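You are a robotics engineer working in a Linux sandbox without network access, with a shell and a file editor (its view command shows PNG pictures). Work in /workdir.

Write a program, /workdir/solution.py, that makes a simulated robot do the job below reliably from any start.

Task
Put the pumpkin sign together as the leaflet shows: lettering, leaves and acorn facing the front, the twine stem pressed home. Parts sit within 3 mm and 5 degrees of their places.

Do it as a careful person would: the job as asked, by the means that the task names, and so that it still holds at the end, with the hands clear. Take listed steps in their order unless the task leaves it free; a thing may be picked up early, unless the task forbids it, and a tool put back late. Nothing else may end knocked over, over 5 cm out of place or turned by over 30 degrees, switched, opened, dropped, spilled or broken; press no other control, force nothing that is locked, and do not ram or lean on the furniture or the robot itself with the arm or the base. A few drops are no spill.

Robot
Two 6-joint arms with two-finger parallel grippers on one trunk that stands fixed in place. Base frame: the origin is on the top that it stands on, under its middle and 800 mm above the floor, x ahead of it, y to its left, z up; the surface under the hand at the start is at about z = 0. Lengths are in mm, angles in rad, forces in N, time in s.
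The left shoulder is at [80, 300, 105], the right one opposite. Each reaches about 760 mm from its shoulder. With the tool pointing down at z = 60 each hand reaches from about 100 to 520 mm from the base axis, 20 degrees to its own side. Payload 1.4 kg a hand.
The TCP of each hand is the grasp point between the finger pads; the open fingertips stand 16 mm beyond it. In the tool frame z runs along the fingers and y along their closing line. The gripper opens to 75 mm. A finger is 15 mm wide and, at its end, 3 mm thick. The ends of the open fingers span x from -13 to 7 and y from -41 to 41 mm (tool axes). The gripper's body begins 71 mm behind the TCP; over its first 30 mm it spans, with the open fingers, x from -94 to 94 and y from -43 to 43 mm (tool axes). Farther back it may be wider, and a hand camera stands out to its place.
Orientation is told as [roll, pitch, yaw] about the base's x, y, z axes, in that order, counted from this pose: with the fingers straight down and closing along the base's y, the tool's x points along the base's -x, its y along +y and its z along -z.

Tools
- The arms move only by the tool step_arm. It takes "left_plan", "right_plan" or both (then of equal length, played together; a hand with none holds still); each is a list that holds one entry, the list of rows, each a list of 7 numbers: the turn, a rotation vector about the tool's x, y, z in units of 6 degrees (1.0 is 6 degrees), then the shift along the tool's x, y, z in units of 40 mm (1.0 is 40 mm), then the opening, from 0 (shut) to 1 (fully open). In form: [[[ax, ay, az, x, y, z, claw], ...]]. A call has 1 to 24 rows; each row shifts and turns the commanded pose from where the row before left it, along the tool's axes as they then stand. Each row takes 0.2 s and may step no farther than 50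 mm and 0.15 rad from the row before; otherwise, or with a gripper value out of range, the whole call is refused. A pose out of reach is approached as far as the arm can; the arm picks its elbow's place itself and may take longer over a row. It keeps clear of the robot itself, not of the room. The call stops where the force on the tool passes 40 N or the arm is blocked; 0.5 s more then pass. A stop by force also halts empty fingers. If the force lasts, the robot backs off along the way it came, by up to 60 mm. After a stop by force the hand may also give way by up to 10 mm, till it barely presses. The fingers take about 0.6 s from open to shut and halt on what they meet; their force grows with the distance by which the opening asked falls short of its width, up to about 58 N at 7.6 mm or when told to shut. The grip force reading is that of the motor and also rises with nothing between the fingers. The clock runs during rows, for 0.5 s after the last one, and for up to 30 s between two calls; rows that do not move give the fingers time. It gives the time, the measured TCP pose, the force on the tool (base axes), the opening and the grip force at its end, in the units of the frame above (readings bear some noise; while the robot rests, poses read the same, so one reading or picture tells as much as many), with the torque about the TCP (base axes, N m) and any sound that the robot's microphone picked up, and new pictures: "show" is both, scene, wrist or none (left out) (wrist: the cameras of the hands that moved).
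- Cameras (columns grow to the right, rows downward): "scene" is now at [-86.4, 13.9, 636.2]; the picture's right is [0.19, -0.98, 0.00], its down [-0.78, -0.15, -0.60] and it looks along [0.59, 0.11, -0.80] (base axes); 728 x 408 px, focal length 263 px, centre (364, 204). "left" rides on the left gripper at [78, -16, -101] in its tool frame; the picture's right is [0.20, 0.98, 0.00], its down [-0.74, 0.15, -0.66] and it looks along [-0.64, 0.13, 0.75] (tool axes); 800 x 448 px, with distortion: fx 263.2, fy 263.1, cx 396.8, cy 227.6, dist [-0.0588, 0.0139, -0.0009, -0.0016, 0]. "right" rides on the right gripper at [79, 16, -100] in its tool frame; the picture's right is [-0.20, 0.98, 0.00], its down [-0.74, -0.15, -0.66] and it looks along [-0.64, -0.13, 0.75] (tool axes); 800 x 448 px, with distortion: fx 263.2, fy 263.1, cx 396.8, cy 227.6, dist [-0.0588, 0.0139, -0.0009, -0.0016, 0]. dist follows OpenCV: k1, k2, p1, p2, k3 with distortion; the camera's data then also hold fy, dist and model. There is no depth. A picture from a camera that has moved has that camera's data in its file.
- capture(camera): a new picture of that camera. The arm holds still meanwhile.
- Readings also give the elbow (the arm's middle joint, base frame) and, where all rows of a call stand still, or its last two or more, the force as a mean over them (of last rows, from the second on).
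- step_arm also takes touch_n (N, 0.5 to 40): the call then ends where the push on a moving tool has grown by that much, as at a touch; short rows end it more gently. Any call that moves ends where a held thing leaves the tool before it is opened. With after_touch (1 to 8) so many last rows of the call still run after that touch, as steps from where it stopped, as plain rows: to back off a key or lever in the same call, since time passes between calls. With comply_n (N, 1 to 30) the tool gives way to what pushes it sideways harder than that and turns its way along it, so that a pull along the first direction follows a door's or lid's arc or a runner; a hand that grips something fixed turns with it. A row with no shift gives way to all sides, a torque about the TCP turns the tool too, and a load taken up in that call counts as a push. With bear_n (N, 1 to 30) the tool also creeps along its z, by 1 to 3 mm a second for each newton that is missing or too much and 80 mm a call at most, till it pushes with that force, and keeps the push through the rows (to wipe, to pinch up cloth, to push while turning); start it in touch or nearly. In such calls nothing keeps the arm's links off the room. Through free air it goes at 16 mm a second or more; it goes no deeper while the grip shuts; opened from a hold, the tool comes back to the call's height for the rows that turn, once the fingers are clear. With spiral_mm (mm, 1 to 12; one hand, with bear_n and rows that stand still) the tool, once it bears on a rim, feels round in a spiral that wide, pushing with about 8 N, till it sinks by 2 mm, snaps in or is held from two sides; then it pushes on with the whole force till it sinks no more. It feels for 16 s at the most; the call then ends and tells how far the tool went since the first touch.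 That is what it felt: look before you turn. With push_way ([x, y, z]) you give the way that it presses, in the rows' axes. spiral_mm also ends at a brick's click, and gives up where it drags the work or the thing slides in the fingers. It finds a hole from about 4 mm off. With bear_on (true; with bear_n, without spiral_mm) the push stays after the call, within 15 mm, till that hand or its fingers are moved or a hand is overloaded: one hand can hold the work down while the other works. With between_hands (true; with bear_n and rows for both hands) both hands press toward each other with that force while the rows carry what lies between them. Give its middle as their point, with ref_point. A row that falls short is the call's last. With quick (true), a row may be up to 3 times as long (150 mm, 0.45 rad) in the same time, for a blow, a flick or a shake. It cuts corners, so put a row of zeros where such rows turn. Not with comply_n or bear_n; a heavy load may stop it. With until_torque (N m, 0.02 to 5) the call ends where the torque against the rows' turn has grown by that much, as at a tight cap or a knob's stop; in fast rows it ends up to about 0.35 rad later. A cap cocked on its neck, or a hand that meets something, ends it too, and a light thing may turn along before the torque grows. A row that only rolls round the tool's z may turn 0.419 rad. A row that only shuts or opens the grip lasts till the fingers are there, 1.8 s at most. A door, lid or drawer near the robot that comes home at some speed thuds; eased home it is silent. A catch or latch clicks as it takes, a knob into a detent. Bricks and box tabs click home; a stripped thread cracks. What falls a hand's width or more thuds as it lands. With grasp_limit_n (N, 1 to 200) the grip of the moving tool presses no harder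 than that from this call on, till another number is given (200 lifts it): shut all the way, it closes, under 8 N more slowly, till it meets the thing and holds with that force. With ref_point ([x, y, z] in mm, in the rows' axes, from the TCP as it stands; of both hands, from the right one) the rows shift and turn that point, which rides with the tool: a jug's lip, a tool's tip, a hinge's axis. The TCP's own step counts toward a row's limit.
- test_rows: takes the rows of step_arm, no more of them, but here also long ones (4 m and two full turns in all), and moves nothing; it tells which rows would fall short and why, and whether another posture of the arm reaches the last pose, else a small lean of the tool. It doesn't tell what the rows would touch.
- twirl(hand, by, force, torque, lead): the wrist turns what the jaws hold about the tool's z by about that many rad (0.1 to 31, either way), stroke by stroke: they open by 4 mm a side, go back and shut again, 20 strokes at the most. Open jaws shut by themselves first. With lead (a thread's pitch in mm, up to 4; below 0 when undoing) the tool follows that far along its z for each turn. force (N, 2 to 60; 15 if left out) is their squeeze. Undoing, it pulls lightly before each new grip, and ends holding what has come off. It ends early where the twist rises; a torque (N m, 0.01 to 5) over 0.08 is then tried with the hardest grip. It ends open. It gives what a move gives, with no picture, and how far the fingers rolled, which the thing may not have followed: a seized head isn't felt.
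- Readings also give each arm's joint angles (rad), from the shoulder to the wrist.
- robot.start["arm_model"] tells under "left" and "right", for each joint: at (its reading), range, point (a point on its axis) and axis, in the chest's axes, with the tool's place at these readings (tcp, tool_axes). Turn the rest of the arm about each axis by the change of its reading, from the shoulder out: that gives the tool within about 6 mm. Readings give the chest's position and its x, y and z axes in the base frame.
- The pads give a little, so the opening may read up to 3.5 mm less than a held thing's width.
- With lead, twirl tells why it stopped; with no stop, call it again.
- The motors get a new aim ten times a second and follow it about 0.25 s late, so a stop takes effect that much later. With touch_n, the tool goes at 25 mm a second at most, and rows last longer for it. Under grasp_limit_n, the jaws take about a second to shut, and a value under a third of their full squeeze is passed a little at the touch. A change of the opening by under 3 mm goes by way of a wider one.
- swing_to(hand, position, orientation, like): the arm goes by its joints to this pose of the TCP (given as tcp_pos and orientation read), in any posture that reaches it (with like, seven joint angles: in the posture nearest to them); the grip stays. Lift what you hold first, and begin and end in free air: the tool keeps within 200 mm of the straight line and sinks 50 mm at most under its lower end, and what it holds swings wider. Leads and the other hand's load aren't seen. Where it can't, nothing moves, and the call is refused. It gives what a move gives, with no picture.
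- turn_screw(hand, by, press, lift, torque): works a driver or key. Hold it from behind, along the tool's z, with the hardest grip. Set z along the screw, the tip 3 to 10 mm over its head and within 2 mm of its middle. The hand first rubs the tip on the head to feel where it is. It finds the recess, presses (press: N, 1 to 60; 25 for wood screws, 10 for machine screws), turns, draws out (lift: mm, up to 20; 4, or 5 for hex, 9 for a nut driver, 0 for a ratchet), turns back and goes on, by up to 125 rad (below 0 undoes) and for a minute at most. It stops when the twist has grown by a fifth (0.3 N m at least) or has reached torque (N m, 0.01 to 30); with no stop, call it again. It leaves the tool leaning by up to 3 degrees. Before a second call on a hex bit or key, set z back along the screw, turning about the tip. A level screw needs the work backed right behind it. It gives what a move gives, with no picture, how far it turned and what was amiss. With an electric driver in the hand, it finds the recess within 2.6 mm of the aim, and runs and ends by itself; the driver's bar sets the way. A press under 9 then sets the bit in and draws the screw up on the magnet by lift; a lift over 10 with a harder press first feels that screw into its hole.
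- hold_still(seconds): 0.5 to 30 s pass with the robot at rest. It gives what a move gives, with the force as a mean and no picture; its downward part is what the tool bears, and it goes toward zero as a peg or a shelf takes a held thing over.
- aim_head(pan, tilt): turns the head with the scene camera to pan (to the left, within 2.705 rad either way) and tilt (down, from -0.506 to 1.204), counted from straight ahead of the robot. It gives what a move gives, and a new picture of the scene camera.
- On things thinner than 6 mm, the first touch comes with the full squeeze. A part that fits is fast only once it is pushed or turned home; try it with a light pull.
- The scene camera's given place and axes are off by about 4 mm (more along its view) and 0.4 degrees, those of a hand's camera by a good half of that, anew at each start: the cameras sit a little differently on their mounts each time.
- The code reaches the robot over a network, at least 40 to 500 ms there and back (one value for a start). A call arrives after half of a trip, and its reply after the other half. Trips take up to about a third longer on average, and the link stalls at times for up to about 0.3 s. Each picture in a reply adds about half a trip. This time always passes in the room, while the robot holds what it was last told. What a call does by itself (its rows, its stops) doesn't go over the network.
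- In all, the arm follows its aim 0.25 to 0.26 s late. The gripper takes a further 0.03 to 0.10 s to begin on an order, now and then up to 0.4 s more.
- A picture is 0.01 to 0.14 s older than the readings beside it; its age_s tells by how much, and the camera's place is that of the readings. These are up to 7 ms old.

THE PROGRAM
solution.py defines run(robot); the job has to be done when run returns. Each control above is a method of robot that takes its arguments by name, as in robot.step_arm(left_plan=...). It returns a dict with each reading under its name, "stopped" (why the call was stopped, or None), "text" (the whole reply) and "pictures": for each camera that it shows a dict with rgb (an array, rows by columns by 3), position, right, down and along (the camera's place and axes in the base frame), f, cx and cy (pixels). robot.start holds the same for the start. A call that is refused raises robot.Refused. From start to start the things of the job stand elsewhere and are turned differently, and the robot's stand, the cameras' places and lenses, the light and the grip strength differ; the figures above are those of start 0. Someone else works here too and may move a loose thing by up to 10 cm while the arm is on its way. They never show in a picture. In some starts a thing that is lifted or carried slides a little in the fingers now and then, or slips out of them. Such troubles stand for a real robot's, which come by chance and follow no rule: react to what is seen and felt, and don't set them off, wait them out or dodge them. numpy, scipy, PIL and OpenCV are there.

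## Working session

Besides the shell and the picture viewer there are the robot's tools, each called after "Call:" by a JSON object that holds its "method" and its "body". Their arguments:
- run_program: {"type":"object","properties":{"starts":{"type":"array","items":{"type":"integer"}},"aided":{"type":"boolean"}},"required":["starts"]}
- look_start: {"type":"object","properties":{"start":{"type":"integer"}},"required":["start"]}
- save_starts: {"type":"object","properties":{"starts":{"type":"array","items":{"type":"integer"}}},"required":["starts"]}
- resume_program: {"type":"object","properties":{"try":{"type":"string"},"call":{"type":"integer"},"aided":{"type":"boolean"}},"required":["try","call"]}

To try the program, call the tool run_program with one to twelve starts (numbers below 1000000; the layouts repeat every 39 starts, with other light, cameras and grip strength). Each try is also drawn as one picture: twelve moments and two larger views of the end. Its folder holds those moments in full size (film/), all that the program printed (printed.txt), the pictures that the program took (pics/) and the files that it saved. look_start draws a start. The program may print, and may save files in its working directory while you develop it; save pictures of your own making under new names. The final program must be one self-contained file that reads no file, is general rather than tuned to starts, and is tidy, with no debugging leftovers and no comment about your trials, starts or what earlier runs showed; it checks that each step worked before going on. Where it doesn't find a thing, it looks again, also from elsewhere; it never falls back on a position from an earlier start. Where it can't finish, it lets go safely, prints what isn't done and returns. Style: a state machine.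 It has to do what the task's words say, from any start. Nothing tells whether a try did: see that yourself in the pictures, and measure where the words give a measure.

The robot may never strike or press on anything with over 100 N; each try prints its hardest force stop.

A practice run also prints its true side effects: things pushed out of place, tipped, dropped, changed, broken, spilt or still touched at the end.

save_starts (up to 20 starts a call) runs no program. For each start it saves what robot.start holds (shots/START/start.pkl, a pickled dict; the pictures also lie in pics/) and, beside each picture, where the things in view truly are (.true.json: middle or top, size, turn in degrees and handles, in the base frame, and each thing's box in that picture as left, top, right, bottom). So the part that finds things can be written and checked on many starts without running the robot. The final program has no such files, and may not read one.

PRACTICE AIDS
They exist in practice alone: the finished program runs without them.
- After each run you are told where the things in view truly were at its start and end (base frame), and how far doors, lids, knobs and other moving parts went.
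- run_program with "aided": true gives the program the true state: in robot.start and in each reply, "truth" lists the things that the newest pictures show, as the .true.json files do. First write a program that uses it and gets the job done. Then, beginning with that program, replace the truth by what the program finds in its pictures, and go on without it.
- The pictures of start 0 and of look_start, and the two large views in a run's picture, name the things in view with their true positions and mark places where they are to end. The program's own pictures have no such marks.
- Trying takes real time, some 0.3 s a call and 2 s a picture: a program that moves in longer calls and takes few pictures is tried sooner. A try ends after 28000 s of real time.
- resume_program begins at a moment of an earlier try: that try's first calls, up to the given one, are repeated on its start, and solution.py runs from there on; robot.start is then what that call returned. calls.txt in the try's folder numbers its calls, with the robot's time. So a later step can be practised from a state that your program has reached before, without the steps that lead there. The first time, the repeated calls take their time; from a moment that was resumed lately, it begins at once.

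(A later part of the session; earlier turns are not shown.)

```bash
cd /workdir && cat src/60*.py src/70*.py
```

```text
# ---------------------------------------------------------------- the arms

FULL_OPENING = 75.0


class Trouble(Exception):
    """A step did not work; the state machine takes stock and tries again."""


class Lost(Trouble):
    """A part is not where it was thought to be."""

    def __init__(self, part):
        super().__init__(f"the {part.name} is not where it should be")
        self.part = part


class Arm(Body):
    """One arm. Poses and joint angles are true ones, except the readings and the aim."""

    OFFSET, STANCE = 0.02, 0.002
    STIFFNESS = np.array([80, 80, 80, 10, 10, 10]) * 1000.0

    def __init__(self, robot, belief, name):
        start = robot.start
        self.robot, self.name, self.side = robot, name, 1 if name == "left" else -1
        self.kinematics = Kinematics(start["arm_model"][name], np.array(start["chest position"]))
        self.offsets, self.stance, self.lead, self.droop = np.zeros((4, 6))
        self.friction = np.array([5, 8, 9, 7, 8, 6]) / 1000
        super().__init__(belief, None, None, np.eye(6) * self.OFFSET ** 2)
        self.stance_slot = belief.reserve(np.eye(6) * self.STANCE ** 2, self.correct_stance)
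        self.angles, self.load, self.grasp, self.bound_for = None, None, None, ()
        self.effort, self.heard, self.stirred = (np.zeros(3), 0.0), "", True
        self.read(start)
        self.aim, self.opening = self.reading, min(self.width, FULL_OPENING)

    def correct(self, step):
        self.offsets = self.offsets + step

    def correct_stance(self, step):
        self.stance = self.stance + step

    def joints(self):
        return self.angles + self.offsets + self.stance

    def pose(self):
        return self.kinematics.forward(self.joints())

    def sway(self):
        rows = self.belief.rows(self.slot) + self.belief.rows(self.stance_slot)
        return self.kinematics.jacobian(self.joints()) @ rows

    def read(self, reply):
        """Takes in a reply; the part of the joints' errors that depends on the posture fades."""
        R = Rotation.from_euler("xyz", reply[self.name + "_orientation"]).as_matrix()
        self.reading = frame(R @ FINGERS_DOWN, reply[self.name + "_tcp_pos"])
        self.width = reply[self.name + "_width"]
        self.force = np.array(reply[self.name + "_wrist_force"])
        self.heard += str(reply.get("heard") or "")
        angles = self.kinematics.inverse(self.reading)
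        if self.angles is not None:
            kept = math.exp(-np.abs(angles - self.angles).max() / 0.3)
            self.shake(kept, self.STANCE * math.sqrt(1 - kept ** 2))
        self.angles = angles

    def shake(self, kept, sigma):
        self.stance = self.stance * kept
        self.belief.redefine(self.stance_slot, kept * self.belief.rows(self.stance_slot), np.eye(6) * sigma ** 2)

    def aim_for(self, q):
        """The command for posture(s) q; the soft joints are led so as to exert the effort."""
        T, places, axes = self.kinematics.chain(q)
        point, lift = self.effort
        torques = np.cross(axes, carry(T, point)[..., None, :] - places)[..., 2] * lift
        return self.kinematics.forward(q - self.offsets - self.stance + self.lead + torques / self.STIFFNESS)

    def exert(self, point, lift):
        """From now on a point of the tool pulls upwards with that force, or pushes if it is negative."""
        self.shake(1, 0.0004 * abs(lift - self.effort[1]))
        self.effort = point, lift

    def drive(self, aims, pace=1.0, **options):
        """Takes the commanded pose through the aims. Raises Trouble unless the calls run to their end."""
        rows, self.stirred = [], True
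        for aim in aims:
            step = step_between(self.aim, aim)
            count = int(max(np.linalg.norm(step[:3]) / 45, np.linalg.norm(step[3:]) / 0.14) / pace) + 1
            for pose in blend(self.aim, aim, count):
                step = step_between(self.aim, pose)
                rows.append(np.r_[step[3:] / math.radians(6), step[:3] / 40, self.opening / FULL_OPENING].tolist())
                self.aim = pose
        for first in range(0, len(rows), 24):
            try:
                reply = self.robot.step_arm(**{self.name + "_plan": [rows[first:first + 24]]}, **options)
                stop = reply["stopped"] or ("out of reach" if "out of reach" in reply["text"] else None)
            except self.robot.Refused as refusal:
                reply, stop = self.robot.hold_still(seconds=0.5), refusal
            self.read(reply)
            if stop:
                self.aim = self.reading
                raise Trouble(f"the {self.name} arm was stopped: {stop}")
            self.check_load()

    def holds(self, grasp):
        return max(grasp.width - 6, 0.8) < self.width < grasp.width + 6

    def check_load(self):
        if self.load and not self.holds(self.grasp):
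            raise Trouble(f"the {self.load.name} has slipped from the {self.name} hand")

    def follow(self, path):
        """Goes through free air along a row of postures."""
        aims = []
        for a, b in zip(path, path[1:]):
            self.lead = self.droop + self.friction * np.clip((b - a) / 0.05, -0.7, 0.7)
            aims += list(self.aim_for(np.linspace(a, b, int(np.abs(b - a).max() / 0.07) + 2)[1:]))
        self.drive(aims, 0.7 if self.load else 1.0)

    def slide(self, T, urge=0.0, pace=0.3):
        """Goes straight to the pose T, each joint led by as much as its friction holds it back."""
        goal = self.kinematics.inverse(T)
        self.lead = self.droop + self.friction * np.clip((goal - self.joints()) / 0.003, -1, 1) + urge
        self.drive([self.aim_for(goal)], pace)

    def settle(self, T, point=(0, 0, 0), within=1.0, slack=0.0, tries=6):
        """Repeats a slide through free air until a point of the tool is where T has it.

        It may end too high by slack. The slides tell how far each joint droops and sticks.
        """
        goal, urge = self.kinematics.inverse(T), np.zeros(6)
        for _ in range(tries):
            before = self.joints()
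            self.slide(T, urge)
            error, moved = goal - self.joints(), self.joints() - before
            way = np.sign(moved) * (np.abs(moved) > 0.004) * (moved * (goal - before) > 0)
            news = np.clip(self.lead + error - self.droop - way * self.friction, -0.01, 0.01) * np.abs(way)
            self.droop = self.droop + 0.25 * news
            self.friction = np.clip(self.friction + 0.15 * way * news, 0.002, 0.02)
            urge = np.where(error * (goal - before) > 0, np.clip(urge + 0.6 * error, -0.03, 0.03), 0)
            miss = carry(self.pose(), point) - carry(T, point)
            miss[2] -= np.clip(miss[2], 0, slack)
            if np.linalg.norm(miss) < within and np.linalg.norm(step_between(self.pose(), T)[3:]) < 0.015 * within + 0.008:
                break
        log("      settle", _ + 1, within, carry(self.pose(), point) - carry(T, point))

    def way_up(self):
        """Postures that lift the hand straight out of whatever is around it."""
        T, path = self.pose(), [self.joints()]
        out = unit((T[:3, 3] - self.kinematics.base) * (1, 1, 0))
        leans = rot(np.outer(np.arange(0, 1.2, 0.05), np.cross(out, Z)))
        for share in np.linspace(0.2, 1, 5):
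            q = self.kinematics.inverse(frame(leans @ T[:3, :3], T[:3, 3] + 190 * share * Z - 30 * share ** 2 * out))
            path += list(q[self.kinematics.slack(q) > 0.1][:1])
        return path

    def grip(self, opening):
        """Opens or shuts the fingers and waits for them."""
        if opening != self.opening:
            self.opening = opening
            self.drive([self.aim] * (2 if opening else 4))

    def balls(self, q, opening):
        """Balls that cover the arm in posture(s) q: centres, radii and how many are of the upper arm."""
        T, places, axes = self.kinematics.chain(q)
        base, shoulder, elbow, wrist, knuckle = (places[..., k, :] for k in range(5))
        crook = elbow + 55 * unit(np.cross(wrist - elbow, axes[..., 2, :]))
        links = [(base - 60 * Z, 52), (shoulder, 56)]
        links += [(shoulder + (elbow - shoulder) * share, 44) for share in (0.25, 0.5, 0.75)]
        links += [(elbow, 58)] + [(crook + (wrist - crook) * share, 42) for share in (0.05, 0.3, 0.55, 0.8, 1)]
        links += [((wrist + knuckle) / 2, 42), (knuckle, 44)]
        hand = self.hand_balls(opening)
        centres = np.concatenate([np.stack([place for place, _ in links], -2), carry(T, hand[:, :3])], -2)
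        return centres, np.r_[[radius for _, radius in links], hand[:, 3]]

    def hand_balls(self, opening, with_wrist=False):
        finger = FINGER_BALLS + (0, opening / 2, 0, 0)
        wrist = np.r_[-self.kinematics.hand, 50].reshape(1, 4)[:with_wrist]
        return np.r_[wrist, [(87, -18 * self.side, -108, 24)], HAND_BALLS, finger, finger * (1, -1, 1, 1)]


# ---------------------------------------------------------------- keeping clear

ROOMY = 22.0


def box_gaps(points, frames, halves):
    """Signed distance of each point from the nearest box."""
    back = inv(frames).astype(np.float32)
    flat = points.reshape(-1, 3).astype(np.float32)
    beyond = np.abs(back[:, :3, :3] @ flat.T + back[:, :3, 3:]) - halves[:, :, None].astype(np.float32)
    gaps = np.sqrt(np.square(np.maximum(beyond, 0)).sum(1)) + np.minimum(beyond.max(1), 0)
    return gaps.min(0).reshape(points.shape[:-1])


def ball_gaps(points, centres, radii):
    """Distance of each point from the nearest ball."""
    squares = (np.square(points).sum(-1)[..., None] + np.square(centres).sum(-1)[..., None, :]
               - 2 * points @ np.swapaxes(centres, -1, -2))
    return (np.sqrt(np.maximum(squares, 0)) - radii).min(-1)


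class Room:
    """The obstacles around the arms, and ways between them."""

    def __init__(self, arms, things, random):
        self.arms, self.things, self.random = arms, things, random

    def other(self, arm):
        return self.arms[self.arms[0] is arm]

    def bounds(self):
        """Frames and half sizes of the boxes that hem the work place in."""
        leaflet, rest = self.things["leaflet"], self.things["rest"]
        back = leaflet.pose()[0, 3] + 225 if leaflet.known else 640
        left = carry(rest.pose(), REST.points)[:, 1].max() + 25 if rest.known else 2000
        low, high = np.array([
            [(-160, -45, 0), (35, 45, 800)],                        # the head's post
            [(back, -2000, 0), (2000, 2000, 2000)],                 # glassware, wall and shelves
            [(130, left, 0), (back, 3000, 150)],                    # the crates beyond the rest
            [(back - 290, left + 90, 0), (back, 3000, 300)],
        ], float).transpose(1, 0, 2)
        return frame(p=(low + high) / 2), (high - low) / 2

    def boxes(self, ignore=(), placed=None):
        """The same for all obstacles; placed gives things other poses than they have."""
        poses = {thing: thing.pose() for thing in self.things.values() if thing.known} | (placed or {})
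        frames, halves = ([each] for each in self.bounds())
        for thing, T in poses.items():
            if thing not in ignore:
                frames.append(T @ thing.shape.boxes)
                halves.append(thing.shape.halves)
        return np.concatenate(frames), np.concatenate(halves)

    def levels(self, thing):
        """The heights of the surfaces that a thing may lie on."""
        return (0.0, TRAY_TOP, FOOT_TOP) if thing.name in TRIMMINGS else (0.0,)

    def bears(self, thing, T, level):
        """Whether there is a surface at that height under the thing at T."""
        place = carry(T, HABITS[thing.name].anchor)
        for slab in (self.things[name] for name in ("tray", "rest", "foot") if thing.name in TRIMMINGS):
            beyond = np.max(np.abs(carry(inv(slab.pose()), place)[:2]) - slab.shape.points.max(0)[:2])
            if slab.known and beyond < (15 if level else -25):
                return abs(slab.shape.points[:, 2].max() - level) < 3
        return level == 0 and T[2, 3] >= 0

    def gaps(self, arm, q, opening=None, placed=None, alone=False):
        """The distance of each of the arm's balls from anything, in posture(s) q.

        What it holds counts as part of it. With alone, neither that nor the other arm counts.
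        """
        centres, radii = arm.balls(q, arm.width if opening is None else opening)
        other = self.other(arm)
        if arm.load and not alone:
            dots = carry(arm.kinematics.forward(q) @ arm.load.local, arm.load.shape.dots)
            centres, radii = np.concatenate([centres, dots], -2), np.r_[radii, np.ones(dots.shape[-2])]
        ignore = {arm.load, other.load if alone else None} - set(placed or ())
        gaps = np.minimum(box_gaps(centres, *self.boxes(ignore, placed)), centres[..., 2])
        if not alone:
            for posture in other.joints(), *other.bound_for:
                gaps = np.minimum(gaps, ball_gaps(centres, *other.balls(posture, other.width)))
        own = ball_gaps(centres[..., 11:, :], centres[..., :5, :], radii[:5] + 12)
        gaps[..., 11:] = np.minimum(gaps[..., 11:], own)
        return (gaps - radii)[..., 2:]

    def parkings(self, part, stances, site):
        """Poses in which a part lies on the open table, clear of the things and of the site."""
        right, left = self.things["tray"].middle()[1] - 150, self.things["rest"].middle()[1] + 60
        places = self.random.uniform((120, right, 0, -math.pi), (440, left, 0, math.pi), (3000, 4))
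        stances = np.array([nearest_stance(T, np.eye(4), part.shape.middle) for T in stances])
        poses = upright(*places.T) @ self.random.choice(stances, len(places))
        dots = carry(poses, part.shape.dots)
        gaps = np.minimum(box_gaps(dots, *self.boxes((part,))), box_gaps(dots, site @ FOOT.boxes, FOOT.halves) - 15)
        bases = np.array([arm.kinematics.base * (1, 1, 0) for arm in self.arms])
        gaps = np.minimum(gaps, ball_gaps(dots, bases, 75)).min(1)
        return poses[np.argsort(-np.minimum(gaps, 40), kind="stable")[:np.sum(gaps > 20)]]

    def gap(self, arm, q, opening=None):
        return self.gaps(arm, q, opening).min(-1)

    def route(self, arm, goal, opening=None):
        """A row of postures from the present one to goal, or None."""
        start = arm.joints()
        ends = np.array([start, goal])
        leeway = self.gap(arm, ends, opening) - 1.5

        def free(a, b):
            q = np.linspace(a, b, int(np.abs(b - a).max() / 0.04) + 3)[1:-1]
            need = np.minimum((leeway + 45 * np.abs(q[:, None] - ends).max(-1)).min(1), ROOMY)
            return bool(np.all(self.gap(arm, q, opening) > need))

        if free(start, goal):
            return [start, goal]
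        share = self.random.uniform(0, 1, (400, 1)).round(1)
        vias = start + share * (goal - start) + (0, -0.25, -0.1, 0, 0, 0)
        vias += self.random.normal(size=(400, 6)) * self.random.uniform(0.05, 0.55, (400, 1))
        backs, ups = grid((0, 30, 70), (0, 25, 60, 110))
        poses = arm.kinematics.forward(ends)[:, None]
        away = arm.kinematics.inverse(upright(0, 0, ups, 0 * ups) @ poses @ upright(0, 0, -backs, 0 * backs))
        vias = np.r_[vias, away.reshape(-1, 6)]
        vias = vias[arm.kinematics.slack(vias) > 0.06]
        vias = vias[self.gap(arm, vias, opening) > ROOMY]
        vias = vias[np.argsort(np.linalg.norm(vias - start, axis=1) + np.linalg.norm(vias - goal, axis=1))]
        outward, inward = [], []
        for via in vias[:150]:
            legs = free(start, via), free(via, goal)
            if all(legs):
                return [start, via, goal]
            outward += [via] * legs[0]
            inward += [via] * legs[1]
        return next(([start, a, b, goal] for a in outward[:20] for b in inward[:20] if free(a, b)), None)

    def travel(self, arm, goal):
        path = self.route(arm, goal) if arm.kinematics.slack(goal) > 0.02 else None
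        if path is None:
            raise Trouble(f"the {arm.name} arm finds no free way")
        arm.follow(path)

    def vantages(self, camera, target, distance, side, about=(), floor=0, count=5000):
        """Postures that show target from about that distance and that side, the best first.

        The things in about may stand in the line of sight; the hand stays above floor.
        """
        arm, random = camera.parent, self.random
        ways = unit(unit(side) + random.normal(size=(count, 3)) * random.uniform(0.05, 0.7, (count, 1)))
        spans = distance * random.uniform(0.85, 1.6, count)
        aside = random.uniform(-0.8, 0.8, count)
        rays = unit(np.c_[aside, 0.35 * np.abs(aside) - random.uniform(0.42, 0.55, count), np.ones(count)])
        across = unit(np.cross(ways, random.normal(size=(count, 3))))
        level = unit(np.cross(rays, Y))
        R = (np.stack([-ways, across, np.cross(-ways, across)], -1)
             @ np.stack([rays, level, np.cross(rays, level)], -2))
        eyes = target + ways * spans[:, None]
        q = arm.kinematics.inverse(frame(R, eyes) @ inv(camera.local))
        cost = angle_between(ways, side) + 1.5 * np.log(spans / distance) + 0.1 * np.abs(q - arm.joints()).sum(1)
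        order = np.argsort(cost)
        order = order[arm.kinematics.slack(q[order]) > 0.15][:300]
        other = self.other(arm)
        sight = target + (eyes[order] - target)[:, None] * np.linspace(0.15, 1, 16)[:, None]
        clear = np.minimum(box_gaps(sight, *self.boxes(about)),
                           ball_gaps(sight, *other.balls(other.joints(), other.width))).min(1) > 8
        centres, radii = arm.balls(q[order], arm.width)
        clear &= (centres[..., 2] - radii)[:, 6:].min(1) > floor + ROOMY
        return q[order[clear & (self.gap(arm, q[order]) > ROOMY + 6)]]
```

```bash
cd /workdir && cat src/75*.py src/80*.py
```

```text
# ---------------------------------------------------------------- ways to hold things

APPROACH = 45.0
HANDOVER = 0.7
NEVER = -math.inf


class Grasp(NamedTuple):
    """The tool's pose on a part, what speaks against it, the part's width there and the opening."""
    pose: np.ndarray
    cost: float
    width: float
    opening: float


def grasps(points, closing, along, beyond, costs, width, opening):
    """Grasps with the fingertips that far beyond the points, each with the hand both ways round."""
    points, closing, along = np.broadcast_arrays(points, closing, along)
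    return [Grasp(T @ shift(-1, 0, beyond - 16), cost, width, opening) for way in (closing, -closing)
            for T, cost in zip(frame(np.stack([np.cross(way, along), way, along], -1), points), costs)]


def downward(tilt):
    """Directions in the plane of the sign: straight down, leant towards +x by tilt."""
    return np.c_[np.sin(tilt), 0 * tilt, -np.cos(tilt)]


def foot_grasps():
    """One finger in the slot, the other outside."""
    wall, tilt = grid((-24.3, 24.3), np.linspace(-0.6, 0.6, 7))
    return grasps(np.c_[0 * wall, wall, 0 * wall + 22], Y, downward(tilt), 7, np.abs(tilt), 29.5, 42)


def board_grasps():
    x, z, tilt = grid(np.arange(-60, 61, 15), (95, 110, 122, 134), np.linspace(-1.5, 1.5, 21))
    return grasps(np.c_[x, 0 * x, z], Y, downward(tilt), 14, (x / 80) ** 2, 18, 44)


def round_grasps(height, tilts, beyond, width, opening, cost=0.0):
    """Grasps across a round part, from all sides."""
    turn, tilt = grid(np.arange(24) * math.pi / 12, tilts)
    R = spin(2, turn)
    along = (R @ downward(tilt)[..., None])[..., 0]
    costs = cost + 0.4 * np.abs(tilt - np.median(tilts))
    return grasps(height * Z, R[..., 1], along, beyond, costs, width, opening)


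def leaf_grasps(side):
    """The leaves pinched flat."""
    bearing, lean = grid((0.15, 0.4, 0.65, 0.9), np.linspace(-1.2, 1.2, 13))
    costs = 0.4 * lean ** 2 + 0.5 * np.abs(bearing - 0.4)
    return grasps(14 * Z - 39 * downward(-side * bearing), Y, downward(-side * (bearing + lean)), 5, costs, 5, 26)


# The grasps by which a part can be put in its place, and others that only serve to pick it up.
HOLDS = {"foot": foot_grasps(), "board": board_grasps(), "stem": round_grasps(27, np.linspace(0.2, 2, 10), 6.5, 20, 36),
         "acorn spray": leaf_grasps(-1), "leaf spray": leaf_grasps(1)}
BY_COLLAR = round_grasps(6.5, np.linspace(0.8, 2.4, 9), 5, 15, 28)
BY_PEG = round_grasps(-10, np.linspace(0.8, 2.8, 9), 3, 6, 18, 0.8)
BY_ENDS = [grasp for height in (8, 20, 38) for grasp in round_grasps(height, np.linspace(0.6, 2.7, 8), 5, 21, 33, 0.3)]
SNATCHES = {"foot": [], "board": [], "stem": BY_ENDS + BY_PEG,
            "acorn spray": BY_COLLAR + BY_PEG, "leaf spray": BY_COLLAR + BY_PEG}
RISE = {"foot": 15.0, "board": 27.0, "stem": 27.0, "acorn spray": 27.0, "leaf spray": 27.0}


def best_first(merits, least=NEVER):
    return [k for k in np.argsort(-merits) if merits[k] > least]


def ranked(merits, least=NEVER):
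    """The (row, column) of the merits above least, the best first."""
    return [divmod(k, merits.shape[1]) for k in best_first(merits.ravel(), least)]


class Planner:
    """Chooses hands and grasps for taking a part to one of its equally good goal poses.

    The scene gives the poses that other things will have by then.
    """

    def __init__(self, room, part, goals, scene=()):
        self.room, self.part, self.goals, self.scene = room, part, goals, dict(scene)
        self.holds, self.options = HOLDS[part.name], HOLDS[part.name] + SNATCHES[part.name]
        self.placeable = {arm: self.placing(arm, self.holds).max(0) for arm in room.arms}
        self.passable = {}

    def merits(self, arm, T, options):
        """How good each grasp is on the part at T, from the approach to the lift; 3 at best."""
        tools, merits = T @ np.array([grasp.pose for grasp in options]), np.full(len(options), NEVER)
        q = arm.kinematics.inverse(np.array([tools, tools @ shift(z=-APPROACH / 2), tools @ shift(z=-APPROACH),
                                             shift(z=RISE[self.part.name]) @ tools]))
        slack, openings = arm.kinematics.slack(q).min(0), np.array([grasp.opening for grasp in options])
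        for opening in set(openings[slack > 0.06]):
            able = (slack > 0.06) & (openings == opening)
            gaps = self.room.gaps(arm, q[:3, able], opening, self.scene | {self.part: T}, alone=True).min(0)
            fingers, body = gaps[:, -2 * len(FINGER_BALLS):].min(1), gaps[:, :-2 * len(FINGER_BALLS)].min(1)
            merit = np.minimum(fingers / 3.5, 1) + np.minimum(body / 15, 1) + np.minimum(slack[able] / 0.25, 1)
            merits[able] = np.where((fingers > 0) & (body > 0), merit, NEVER)
        return merits

    def placing(self, arm, options):
        """The merit of each grasp at each goal."""
        return np.array([self.merits(arm, T, options) for T in self.goals])

    def picking(self, T):
        """The merit of each option on the part at T, less its cost: one row for each arm."""
        costs = [grasp.cost for grasp in self.options]
        return np.array([self.merits(arm, T, self.options) - costs for arm in self.room.arms])

    def best_pick(self, T, least=0.6):
        """The best (merit, arm, grasp) that leads from T to a goal, at once or by a handover, or None."""
        arms, merits, best = self.room.arms, self.picking(T), None
        direct = merits[:, :len(self.holds)] + [self.placeable[arm] for arm in arms] - 3
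        if direct.max() > least:
            hand, k = ranked(direct)[0]
            best, least = (direct.max(), arms[hand], self.holds[k]), direct.max()
        for hand, k in ranked(merits)[:300]:
            if merits[hand, k] - HANDOVER < least + 0.15 * bool(best) or self.part.name == "foot":
                break
            if (hand, k) not in self.passable:
                self.passable[hand, k] = next(self.meetings(arms[hand], self.options[k]), [NEVER])[0]
            merit = merits[hand, k] + self.passable[hand, k] - 3 - HANDOVER
            if merit > least:
                best, least = (merit, arms[hand], self.options[k]), merit
        return best

    def detour(self, merits, places, then):
        """The best (arm, grasp, place) for moving the part first, or None.

        merits rate the options by which it can be had; the planner then is to take it on from the place.
        """
        arms, best, least = self.room.arms, None, NEVER
        handy = np.zeros(len(places), bool)
        for hand, k in ranked(merits, 0.6)[:8]:
            kinematics = arms[hand].kinematics
            handy |= kinematics.slack(kinematics.inverse(places @ self.options[k].pose)) > 0.12
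        for tried, place in enumerate(places[handy][:70]):
            both = np.minimum(merits, self.picking(place))
            onward = then.best_pick(place) if both.max() > 0.6 else None
            if onward and both.max() + onward[0] > least:
                hand, k = ranked(both)[0]
                best, least = (arms[hand], self.options[k], place), both.max() + onward[0]
            if least > merits.max() + 2.5 - 0.03 * tried:
                break
        return best

    def meetings(self, giver, held, least=0.9):
        """Handovers from the grasp held, as (merit, the taker's grasp, the part's pose), the best first."""
        taker = self.room.other(giver)
        merits = self.placeable[taker] - [grasp.cost for grasp in self.holds]
        able = np.nonzero(merits > least)[0]
        if not len(able):
            return
        tools = np.array([self.holds[k].pose for k in able])
        theirs, mine = giver.hand_balls(held.opening, True), taker.hand_balls(self.holds[0].opening, True)
        centres = carry(np.array([tools, tools @ shift(z=-APPROACH / 2)]), mine[:, :3])
        apart = (ball_gaps(centres, carry(held.pose, theirs[:, :3]), theirs[:, 3]) - mine[:, 3]).min((0, 2))
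        merits = merits[able] + np.minimum(apart / 12, 1) - 1
        for k in best_first(np.where((apart > 3) & (merits > least), merits, NEVER))[:4]:
            for T in self.venues(giver, held, self.holds[able[k]])[:3]:
                yield merits[k], self.holds[able[k]], T

    def venues(self, giver, held, grasp, count=3000):
        """Poses of the part in free air that suit both hands' grasps, the best first."""
        taker, random = self.room.other(giver), self.room.random
        places = random.uniform((200, -130, 130), (400, 130, 420), (count, 3))
        poses = frame(Rotation.random(count, random).as_matrix(), places) @ frame(p=-held.pose[:3, 3])
        for rounds_left in (1, 0):
            ways = [arm.kinematics.inverse(np.array([poses @ tool, poses @ tool @ shift(z=-APPROACH)]))
                    for arm, tool in ((giver, held.pose), (taker, grasp.pose))]
            slack = np.minimum(giver.kinematics.slack(ways[0]), taker.kinematics.slack(ways[1])).min(0)
            best = np.argsort(-slack)[:150]
            if rounds_left:
                poses = np.repeat(poses[best], 8, 0) @ nudge(random.normal(size=(1200, 6)) * ([15] * 3 + [0.2] * 3))
        poses, slack, ways = poses[best], slack[best], [q[:, best] for q in ways]
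        if slack[0] < 0.15:
            return []
        whole = carry(poses, self.part.shape.dots)
        (mine, radii), (theirs, sizes) = giver.balls(ways[0][0], 40), taker.balls(ways[1][0], 40)
        gaps = [self.room.gaps(arm, q, 40, alone=True).min((0, 2)) for arm, q in zip((giver, taker), ways)]
        gaps += [np.minimum(box_gaps(whole, *self.room.boxes((self.part,))), whole[..., 2]).min(1),
                 (ball_gaps(mine[:, :13], theirs, sizes) - radii[:13]).min(1)]
        gap = np.min(gaps, 0)
        merits = np.minimum(slack, 0.5) + np.minimum(gap / 150, 0.3)
        return poses[best_first(np.where((slack > 0.15) & (gap > ROOMY), merits, NEVER))]


# ---------------------------------------------------------------- looking about

STOWED = np.array([0.6, -0.55, 1.45, 1.3, 0, 0])
TILT = 0.97
FROM_ABOVE = (-0.5, 0, 1), (0.3, 0, 1)


class Eyes:
    """Takes the cameras to where they see things, and keeps the belief up to date."""

    def __init__(self, robot, belief, room):
        self.robot, self.belief, self.room, self.things = robot, belief, room, room.things
        self.hands = {arm: Camera(belief, arm.name, robot.start["pictures"][arm.name], arm) for arm in room.arms}
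        self.head, self.last_hand = None, None

    def aim_head(self):
        self.head = Camera(self.belief, "scene", self.robot.aim_head(pan=0.0, tilt=TILT)["pictures"]["scene"])

    def look(self, arm=None):
        """A picture from a hand or, without one, from the head, checked against all known things."""
        if any(each.stirred for each in self.room.arms):
            reply = self.robot.hold_still(seconds=0.5)
            for each in self.room.arms:
                each.read(reply)
                each.stirred = False
                each.check_load()
        camera, self.last_hand = self.hands[arm] if arm else self.head, arm or self.last_hand
        view = View(camera, self.robot.capture(camera=camera.name)["pictures"][camera.name], self.room)
        for thing in self.things.values():
            near = np.linalg.norm(thing.middle() - camera.pose()[:3, 3]) < 280
            if not thing.known or (thing.name in TRIMMINGS and not near) or not view.follow(thing, thing.play):
                continue
            if isinstance(thing.parent, Arm):
                view.follow(thing, 6 * thing.play)
            elif thing.parent is None and thing.name not in TRIMMINGS:
                view.discover(thing, self.near(view, thing, carry(thing.pose(), HABITS[thing.name].anchor), 130)[:2])
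        return view

    @staticmethod
    def near(view, thing, place, within):
        """The spots of the thing's colour on rays that pass near a place."""
        spots, eye = view.spots(thing, 20), view.camera.pose()[:3, 3]
        return spots[np.linalg.norm(np.cross(unit(spots - eye), place - eye), axis=1) < within]

    def stow(self, arm):
        posture = STOWED * (arm.side, 1, 1, 1, 1, 1)
        if not arm.load and np.abs(arm.joints() - posture).max() > 0.1:
            self.room.travel(arm, posture)

    def station(self, arm, target, distance, sides, about=()):
        """Takes a hand's camera to where it sees target from one of the sides. Tells whether it could."""
        floor = 0 if all(thing.known for thing in self.things.values()) else 55
        for side in sides:
            for posture in self.room.vantages(self.hands[arm], target, distance, np.array(side), about, floor)[:4]:
                path = self.room.route(arm, posture)
                if path:
                    arm.follow(path)
                    arm.grip(0)
                    return True
        return False

    def visit(self, target, distance, sides, about=(), arms=None):
        """A view of target from the nearer hand that is free, or None."""
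        for arm in sorted(arms or self.room.arms, key=lambda arm: arm.side * (40 - target[1])):
            if not arm.load:
                self.stow(self.room.other(arm))
                if self.station(arm, target, distance, sides, about):
                    return self.look(arm)
        return None

    def confirm(self, thing, arms=None):
        """Whether a close look from one side or another shows the thing where it is thought to be."""
        for sides in FROM_ABOVE, ((-0.4, 0.7, 1), (0.4, 0.7, 1)), ((-0.4, -0.7, 1), (0.4, -0.7, 1)):
            view = self.visit(thing.middle(), 175 if thing.name in TRIMMINGS else 260, sides, (thing, thing.parent), arms)
            if view and thing in view.seen:
                return True
        return False

    def overviews(self, hints):
        """Views of the work place: from the head, then from the hands, of the hints and ever farther afield."""
        for arm in self.room.arms:
            self.stow(arm)
        yield self.look()
        tray = self.things["tray"]
        middle = tray.middle() if tray.known else np.array([300, -150, 0])
        stops = [(hint * (1, 1, 0), (-0.2, 0, 1)) for hint in hints]
        stops += [(middle + offset, side) for offset, side in (
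            ((70, 0, 0), (-0.2, 0, 1)), ((120, -140, 0), (-0.3, 0.3, 1)), ((40, 170, 0), (-0.2, 0, 1)),
            ((-110, 0, 0), (0, 0.4, 1)), ((220, -90, 0), (-0.4, -0.4, 1)), ((60, 420, 0), (-0.4, -0.2, 1)),
            ((0, -190, 0), (-0.4, -0.3, 1)))]
        for place, side in stops:
            view = self.visit(place, 320, [side], (tray,))
            if view:
                yield view

    def find(self, things, hints=()):
        """Looks all over the work place for those of the things that are not known."""
        tried = {thing: [] for thing in things}
        for view in self.overviews(hints):
            leads = []
            for thing in (thing for thing in things if not thing.known):
                if thing.name in TRIMMINGS:
                    leads += self.leads(view, thing)[:2]
                else:
                    view.discover(thing, view.spots(thing, 3))
            for _, place, thing in sorted(leads, key=lambda lead: -lead[0]):
                if not thing.known and all(np.linalg.norm((place - other)[:2]) > 25 for other in tried[thing]):
                    tried[thing].append(place)
                    self.inspect(thing, place)
            if all(thing.known for thing in things):
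                return
        raise Trouble("not to be seen: " + ", ".join(thing.name for thing in things if not thing.known))

    @staticmethod
    def leads(view, thing):
        """Where a distant view suggests that a trimming lies: (likeness, place, thing), the best first."""
        leads = []
        for spot in view.spots(thing, 5):
            for sighting, _, _ in view.guesses(thing, [spot], 4)[:1]:
                if sighting.rating > 0.02 * sighting.length and sighting.share > 0.4:
                    place = carry(view.camera.pose() @ sighting.pose, HABITS[thing.name].anchor)
                    leads.append((sighting.rating / sighting.length, place, thing))
        return sorted(leads, key=lambda lead: -lead[0])

    def inspect(self, thing, place):
        """Takes close-ups of a place until two in a row agree on how a trimming lies there."""
        tray, misses, thing.known = self.things["tray"], 0, False
        log("inspect", thing.name, place)
        for side in (-0.6, 0, 1), (-0.4, -0.7, 1), (-0.4, 0.7, 1), (0.1, 0, 1), (-1.2, 0, 1):
            before = thing.middle() if thing.known else None
            view = self.visit(place, 175, [side], (thing, tray))
            if view is None:
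                continue
            if before is None:
                view.discover(thing, self.near(view, thing, place, 80)[:2])
            if thing not in view.seen:
                misses += 1
                if misses > 2 * thing.known + 1:
                    break
            elif before is not None and np.linalg.norm(before - thing.middle()) < 12:
                if self.room.bears(thing, thing.pose(), TRAY_TOP) and thing.middle()[2] > TRAY_TOP:
                    thing.fix_to(tray, sigmas(0.1, 0.001))
                return True
            else:
                place = thing.middle()
        thing.known = False
        return False
```

```bash
cd /workdir && cat src/85*.py
```

```text
# ---------------------------------------------------------------- handling

class Hands:
    """Picks parts up, passes them over and sets them down."""

    def __init__(self, room, eyes):
        self.room, self.eyes = room, eyes

    def reach(self, arm, T):
        self.room.travel(arm, arm.kinematics.inverse(T))

    def take(self, arm, part, grasp):
        """Closes in on the part, correcting by sight, and shuts the fingers on it."""
        planned = part.pose()
        arm.grip(grasp.opening)
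        self.reach(arm, planned @ grasp.pose @ shift(z=-APPROACH))
        for back in 22, 8:
            view = self.eyes.look(arm)
            if part in view.missed and not isinstance(part.parent, Arm) and part in self.eyes.look(arm).missed:
                raise Trouble(f"the {part.name} is not where it was")
            if np.linalg.norm(carry(planned, part.shape.middle) - part.middle()) > 15:
                raise Trouble(f"the {part.name} has moved")
            arm.settle(part.pose() @ grasp.pose @ shift(z=-back), within=1.5, slack=2, tries=3)
        arm.settle(part.pose() @ grasp.pose, within=1.2, tries=4)
        miss = step_between(part.pose() @ grasp.pose, arm.pose())
        if np.linalg.norm(miss[:3]) > 6:
            raise Trouble(f"the {arm.name} hand does not get to the {part.name}")
        arm.grip(0)
        log("take", arm.name, part.name, "width", arm.width, grasp.width, "miss", miss)
        if not arm.holds(grasp):
            arm.grip(grasp.opening)
            raise Trouble(f"the {arm.name} hand has not caught the {part.name}")

    @staticmethod
    def hold(arm, part, grasp):
        """Notes that the part now rides in this hand."""
        part.restart(inv(grasp.pose), sigmas_about(grasp.pose, (1.5, 1, 1.5), 0.05), arm)
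        part.play = sigmas_about(grasp.pose, (2.5, 1, 2.5), (0.08, 0.15, 0.08))
        arm.load, arm.grasp = part, grasp

    @staticmethod
    def let_go(arm):
        """Takes the strain out of the arm and opens the fingers."""
        arm.exert(np.zeros(3), 0)
        arm.slide(arm.pose())
        arm.load = None
        arm.grip(arm.grasp.opening)

    @staticmethod
    def back_off(arm):
        start = arm.pose()
        for back in 12, APPROACH:
            arm.slide(start @ shift(z=-back))

    def lift(self, arm):
        part, start = arm.load, arm.pose()
        arm.exert(carry(part.local, part.shape.middle), WEIGHTS[part.name])
        for height in np.arange(4, RISE[part.name], 8):
            arm.slide(shift(z=height) @ start)
        arm.settle(shift(z=RISE[part.name] + 2) @ start, within=2.5, slack=9, tries=3)
        log("lifted", (arm.pose() - start)[:3, 3], arm.force, arm.width)

    def grab(self, arm, part, grasp):
        self.eyes.stow(self.room.other(arm))
        self.take(arm, part, grasp)
        self.hold(arm, part, grasp)

    def hand_over(self, giver, grasp, T):
        part, taker = giver.load, self.room.other(giver)
        self.eyes.stow(taker)
        self.reach(giver, T @ inv(part.local))
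        giver.settle(T @ inv(part.local), within=3, tries=2)
        self.eyes.look(giver)
        faces = [unit(way * T[:3, 1] + 0.5 * Z - 0.3 * (T @ grasp.pose)[:3, 2]) for way in (1, -1)]
        for sides in sorted(faces, key=lambda face: -face[2]), [-(T @ grasp.pose)[:3, 2]], [Z]:
            distance = 260 if part.name == "board" else 150
            if self.eyes.station(taker, part.middle(), distance, sides, (part,)) and part in self.eyes.look(taker).seen:
                break
        self.take(taker, part, grasp)
        self.let_go(giver)
        self.hold(taker, part, grasp)
        taker.exert(carry(part.local, part.shape.middle), WEIGHTS[part.name])
        self.back_off(giver)
        self.eyes.look(giver)
        self.eyes.look(taker)

    def set_down(self, arm, T):
        """Puts what the hand holds on the table, at T."""
        part, habit = arm.load, HABITS[arm.load.name]
        self.reach(arm, shift(z=RISE[part.name]) @ T @ inv(part.local))
        self.eyes.look(arm)
        arm.settle(shift(z=7) @ T @ inv(part.local), part.local[:3, 3], 2, tries=3)
        arm.slide(shift(z=-1) @ T @ inv(part.local), pace=0.1)
        arm.exert(arm.effort[0], -0.5)
        arm.slide(shift(z=-3) @ T @ inv(part.local), pace=0.1)
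        log("set down", step_between(T, part.pose()), arm.force)
        self.let_go(arm)
        T = nearest_stance(T, part.pose(), habit.anchor)
        part.restart(T, habit.looseness(T, 4, 0.06))
        part.play = habit.looseness(T, 6, 0.12)
        self.back_off(arm)
        self.eyes.look(arm)

    def twist(self, arm, T):
        """Turns a held trimming in the hole that it stands in, until it stands as T does."""
        part, start = arm.load, arm.load.pose()
        turn = wrap(yaw_of(T) - yaw_of(start))
        for angle in np.linspace(0, turn, int(abs(turn) / 0.2) + 2)[1:]:
            arm.slide(shift(z=1) @ start @ turned(2, angle) @ inv(part.local))
        self.let_go(arm)
        habit = HABITS[part.name]
        T = nearest_stance(T, part.pose(), (0, 0, 0))
        part.restart(T, habit.looseness(T, 2, 0.1))
        part.play = habit.looseness(T, 6, 0.12)
        self.back_off(arm)
        self.eyes.look(arm)

    def disengage(self, arm):
        """Brings a hand clear of what it was at, and lets go of the idea of a load that has slipped out."""
        part, arm.bound_for = arm.load, ()
        if part and not arm.holds(arm.grasp):
            part.fix_to(None, part.play)
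            part.known, arm.load = False, None
        arm.exert(arm.effort[0], WEIGHTS[part.name] if arm.load else 0)
        if not arm.load and arm.width > arm.opening + 1.5:
            arm.grip(min(arm.width + 16, FULL_OPENING))
        here, gap = arm.pose(), self.room.gap(arm, arm.joints())
        ways = [here @ shift(z=-APPROACH), shift(z=30) @ here, shift(z=15) @ here]
        for T in ways[bool(arm.load):] if gap < ROOMY or part else ():
            q = arm.kinematics.inverse(T)
            if arm.kinematics.slack(q) > 0.02 and self.room.gap(arm, q) > min(gap - 2, ROOMY):
                arm.slide(blend(here, T, 3)[0])
                arm.slide(T)
                break


class Fitting:
    """Puts a held part's peg or tab into its host, where it rests at seat. The other hand watches."""

    def __init__(self, hands, arm, host, seat):
        self.hands, self.eyes, self.arm, self.host, self.seat = hands, hands.eyes, arm, host, seat
        self.part, self.watcher = arm.load, hands.room.other(arm)
        self.is_board = self.part.name == "board"
        self.depth, self.tip = (TAB, np.zeros(3)) if self.is_board else (PEG, -PEG * Z)

    def tool(self, height, aside=(0, 0)):
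        """The tool's pose that has the part so high above its seat."""
        return self.host.pose() @ shift(*aside, height) @ self.seat @ inv(self.part.local)

    def offset(self):
        """Where the tip is, counted from where it is to end."""
        return carry(self.part.seen_from(self.host)[0], self.tip) - carry(self.seat, self.tip)

    def watch(self):
        """Looks through both hands' cameras. Gives the things that either has seen."""
        seen = {*self.eyes.look(self.watcher).seen, *self.eyes.look(self.arm).seen}
        log("   at", self.offset(), np.degrees(step_between(self.seat, self.part.seen_from(self.host)[0])[3:]), self.arm.force)
        return seen

    def post_watcher(self):
        """Finds the watcher a place from which it sees both the part and the host."""
        arm, side = self.arm, self.watcher.side
        arm.bound_for = arm.kinematics.inverse(np.array([self.tool(0), self.tool(0) @ shift(z=-APPROACH)]))
        mouth = carry(self.host.pose() @ self.seat, self.tip + (self.depth + 12) * Z)
        sides = [(1, 0, 0.7), (1, 0.7 * side, 0.8), (-1, 0, 0.5), (-0.6, side, 0.7)]
        for first in range(len(sides)):
            if not self.eyes.station(self.watcher, mouth, 200 if self.is_board else 135, sides[first:], (self.host, self.part)):
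                break
            log("watcher", self.eyes.hands[self.watcher].pose()[:3, 3] - mouth)
            if {self.part, self.host} <= set(self.eyes.look(self.watcher).seen):
                break
        arm.bound_for = ()

    def approach(self):
        self.eyes.stow(self.watcher)
        self.eyes.look()
        above = self.tool(self.depth + 22)
        self.hands.reach(self.arm, above)
        self.arm.settle(above, within=3, slack=5, tries=2)
        self.post_watcher()
        if self.is_board:
            self.eyes.look()
        if self.part not in self.watch():
            raise Trouble(f"the {self.part.name} is not to be seen in the hand")
        if np.linalg.norm(self.offset()[:2]) > 25:
            raise Trouble(f"the {self.host.name} has moved")
        self.arm.settle(self.tool(self.depth + 11), carry(self.part.local, self.tip), 1.5, 3, 3)
        self.watch()

    def enter(self, aside):
        """Lines up just over the mouth and goes down, feeling about if it does not sink in at once."""
        arm = self.arm
        for _ in range(3):
            arm.settle(self.tool(self.depth + 2.5, aside), carry(self.part.local, self.tip), 0.6, 2.5)
            self.watch()
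            if np.linalg.norm(self.offset()[:2] - aside) < 0.8:
                break
        for sunk in 0, 3, 6, 9:
            arm.slide(self.tool(self.depth - sunk, aside))
            log("  down", sunk, self.offset(), arm.force)
        for way in np.array([(0, 1), (0, -1), (1, 0), (-1, 0), (1, 1.6), (-1, -1.6), (-1, 1.6), (1, -1.6)]):
            if self.offset()[2] < self.depth - 5.5:
                break
            arm.slide(self.tool(self.depth - 9, aside + 1.5 * way))
            log("  feel", way, self.offset(), arm.force)
        self.touched()
        return self.offset()[2] < self.depth - 4

    def touched(self):
        """Looks afresh, since contact may have shifted the part in the fingers."""
        self.arm.shake(1, 0.002)
        self.part.loosen(self.part.play / 9)
        self.watch()

    def insert(self):
        self.approach()
        for aside in np.array([(0, 0), (0, 0), (0, 0.8), (0, -0.8), (1, 0), (-1, 0), (0, 1.6), (0, -1.6)]):
            if self.enter(aside):
                break
        else:
            raise Trouble(f"the {self.part.name} does not go in")
        for height in np.arange(self.depth - 11, 2, -3):
            self.arm.slide(self.tool(height))
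            log("  in", height, self.offset(), self.arm.force)

    def press(self):
        """Squares the part up, pushes it home ever harder, and lets go."""
        arm, part, arm.heard = self.arm, self.part, ""
        self.touched()
        arm.slide(self.tool(2))
        for force in (4, 8) if self.is_board else (3, 7, 12, 18):
            arm.exert(carry(part.local, self.tip), -force)
            arm.slide(self.tool(0))
            log("  push", force, self.offset(), arm.force)
            self.touched()
            if arm.heard and force > 5 and self.offset()[2] < 1:
                break
        self.hands.let_go(arm)
        part.play = sigmas_about(frame(p=self.tip + self.depth / 2 * Z), (1, 1, 3), (0.04, 0.04, 0.02 if self.is_board else 0.2))
        part.restart(self.seat, part.play / 4, self.host)
        self.hands.back_off(arm)
        self.watch()
```

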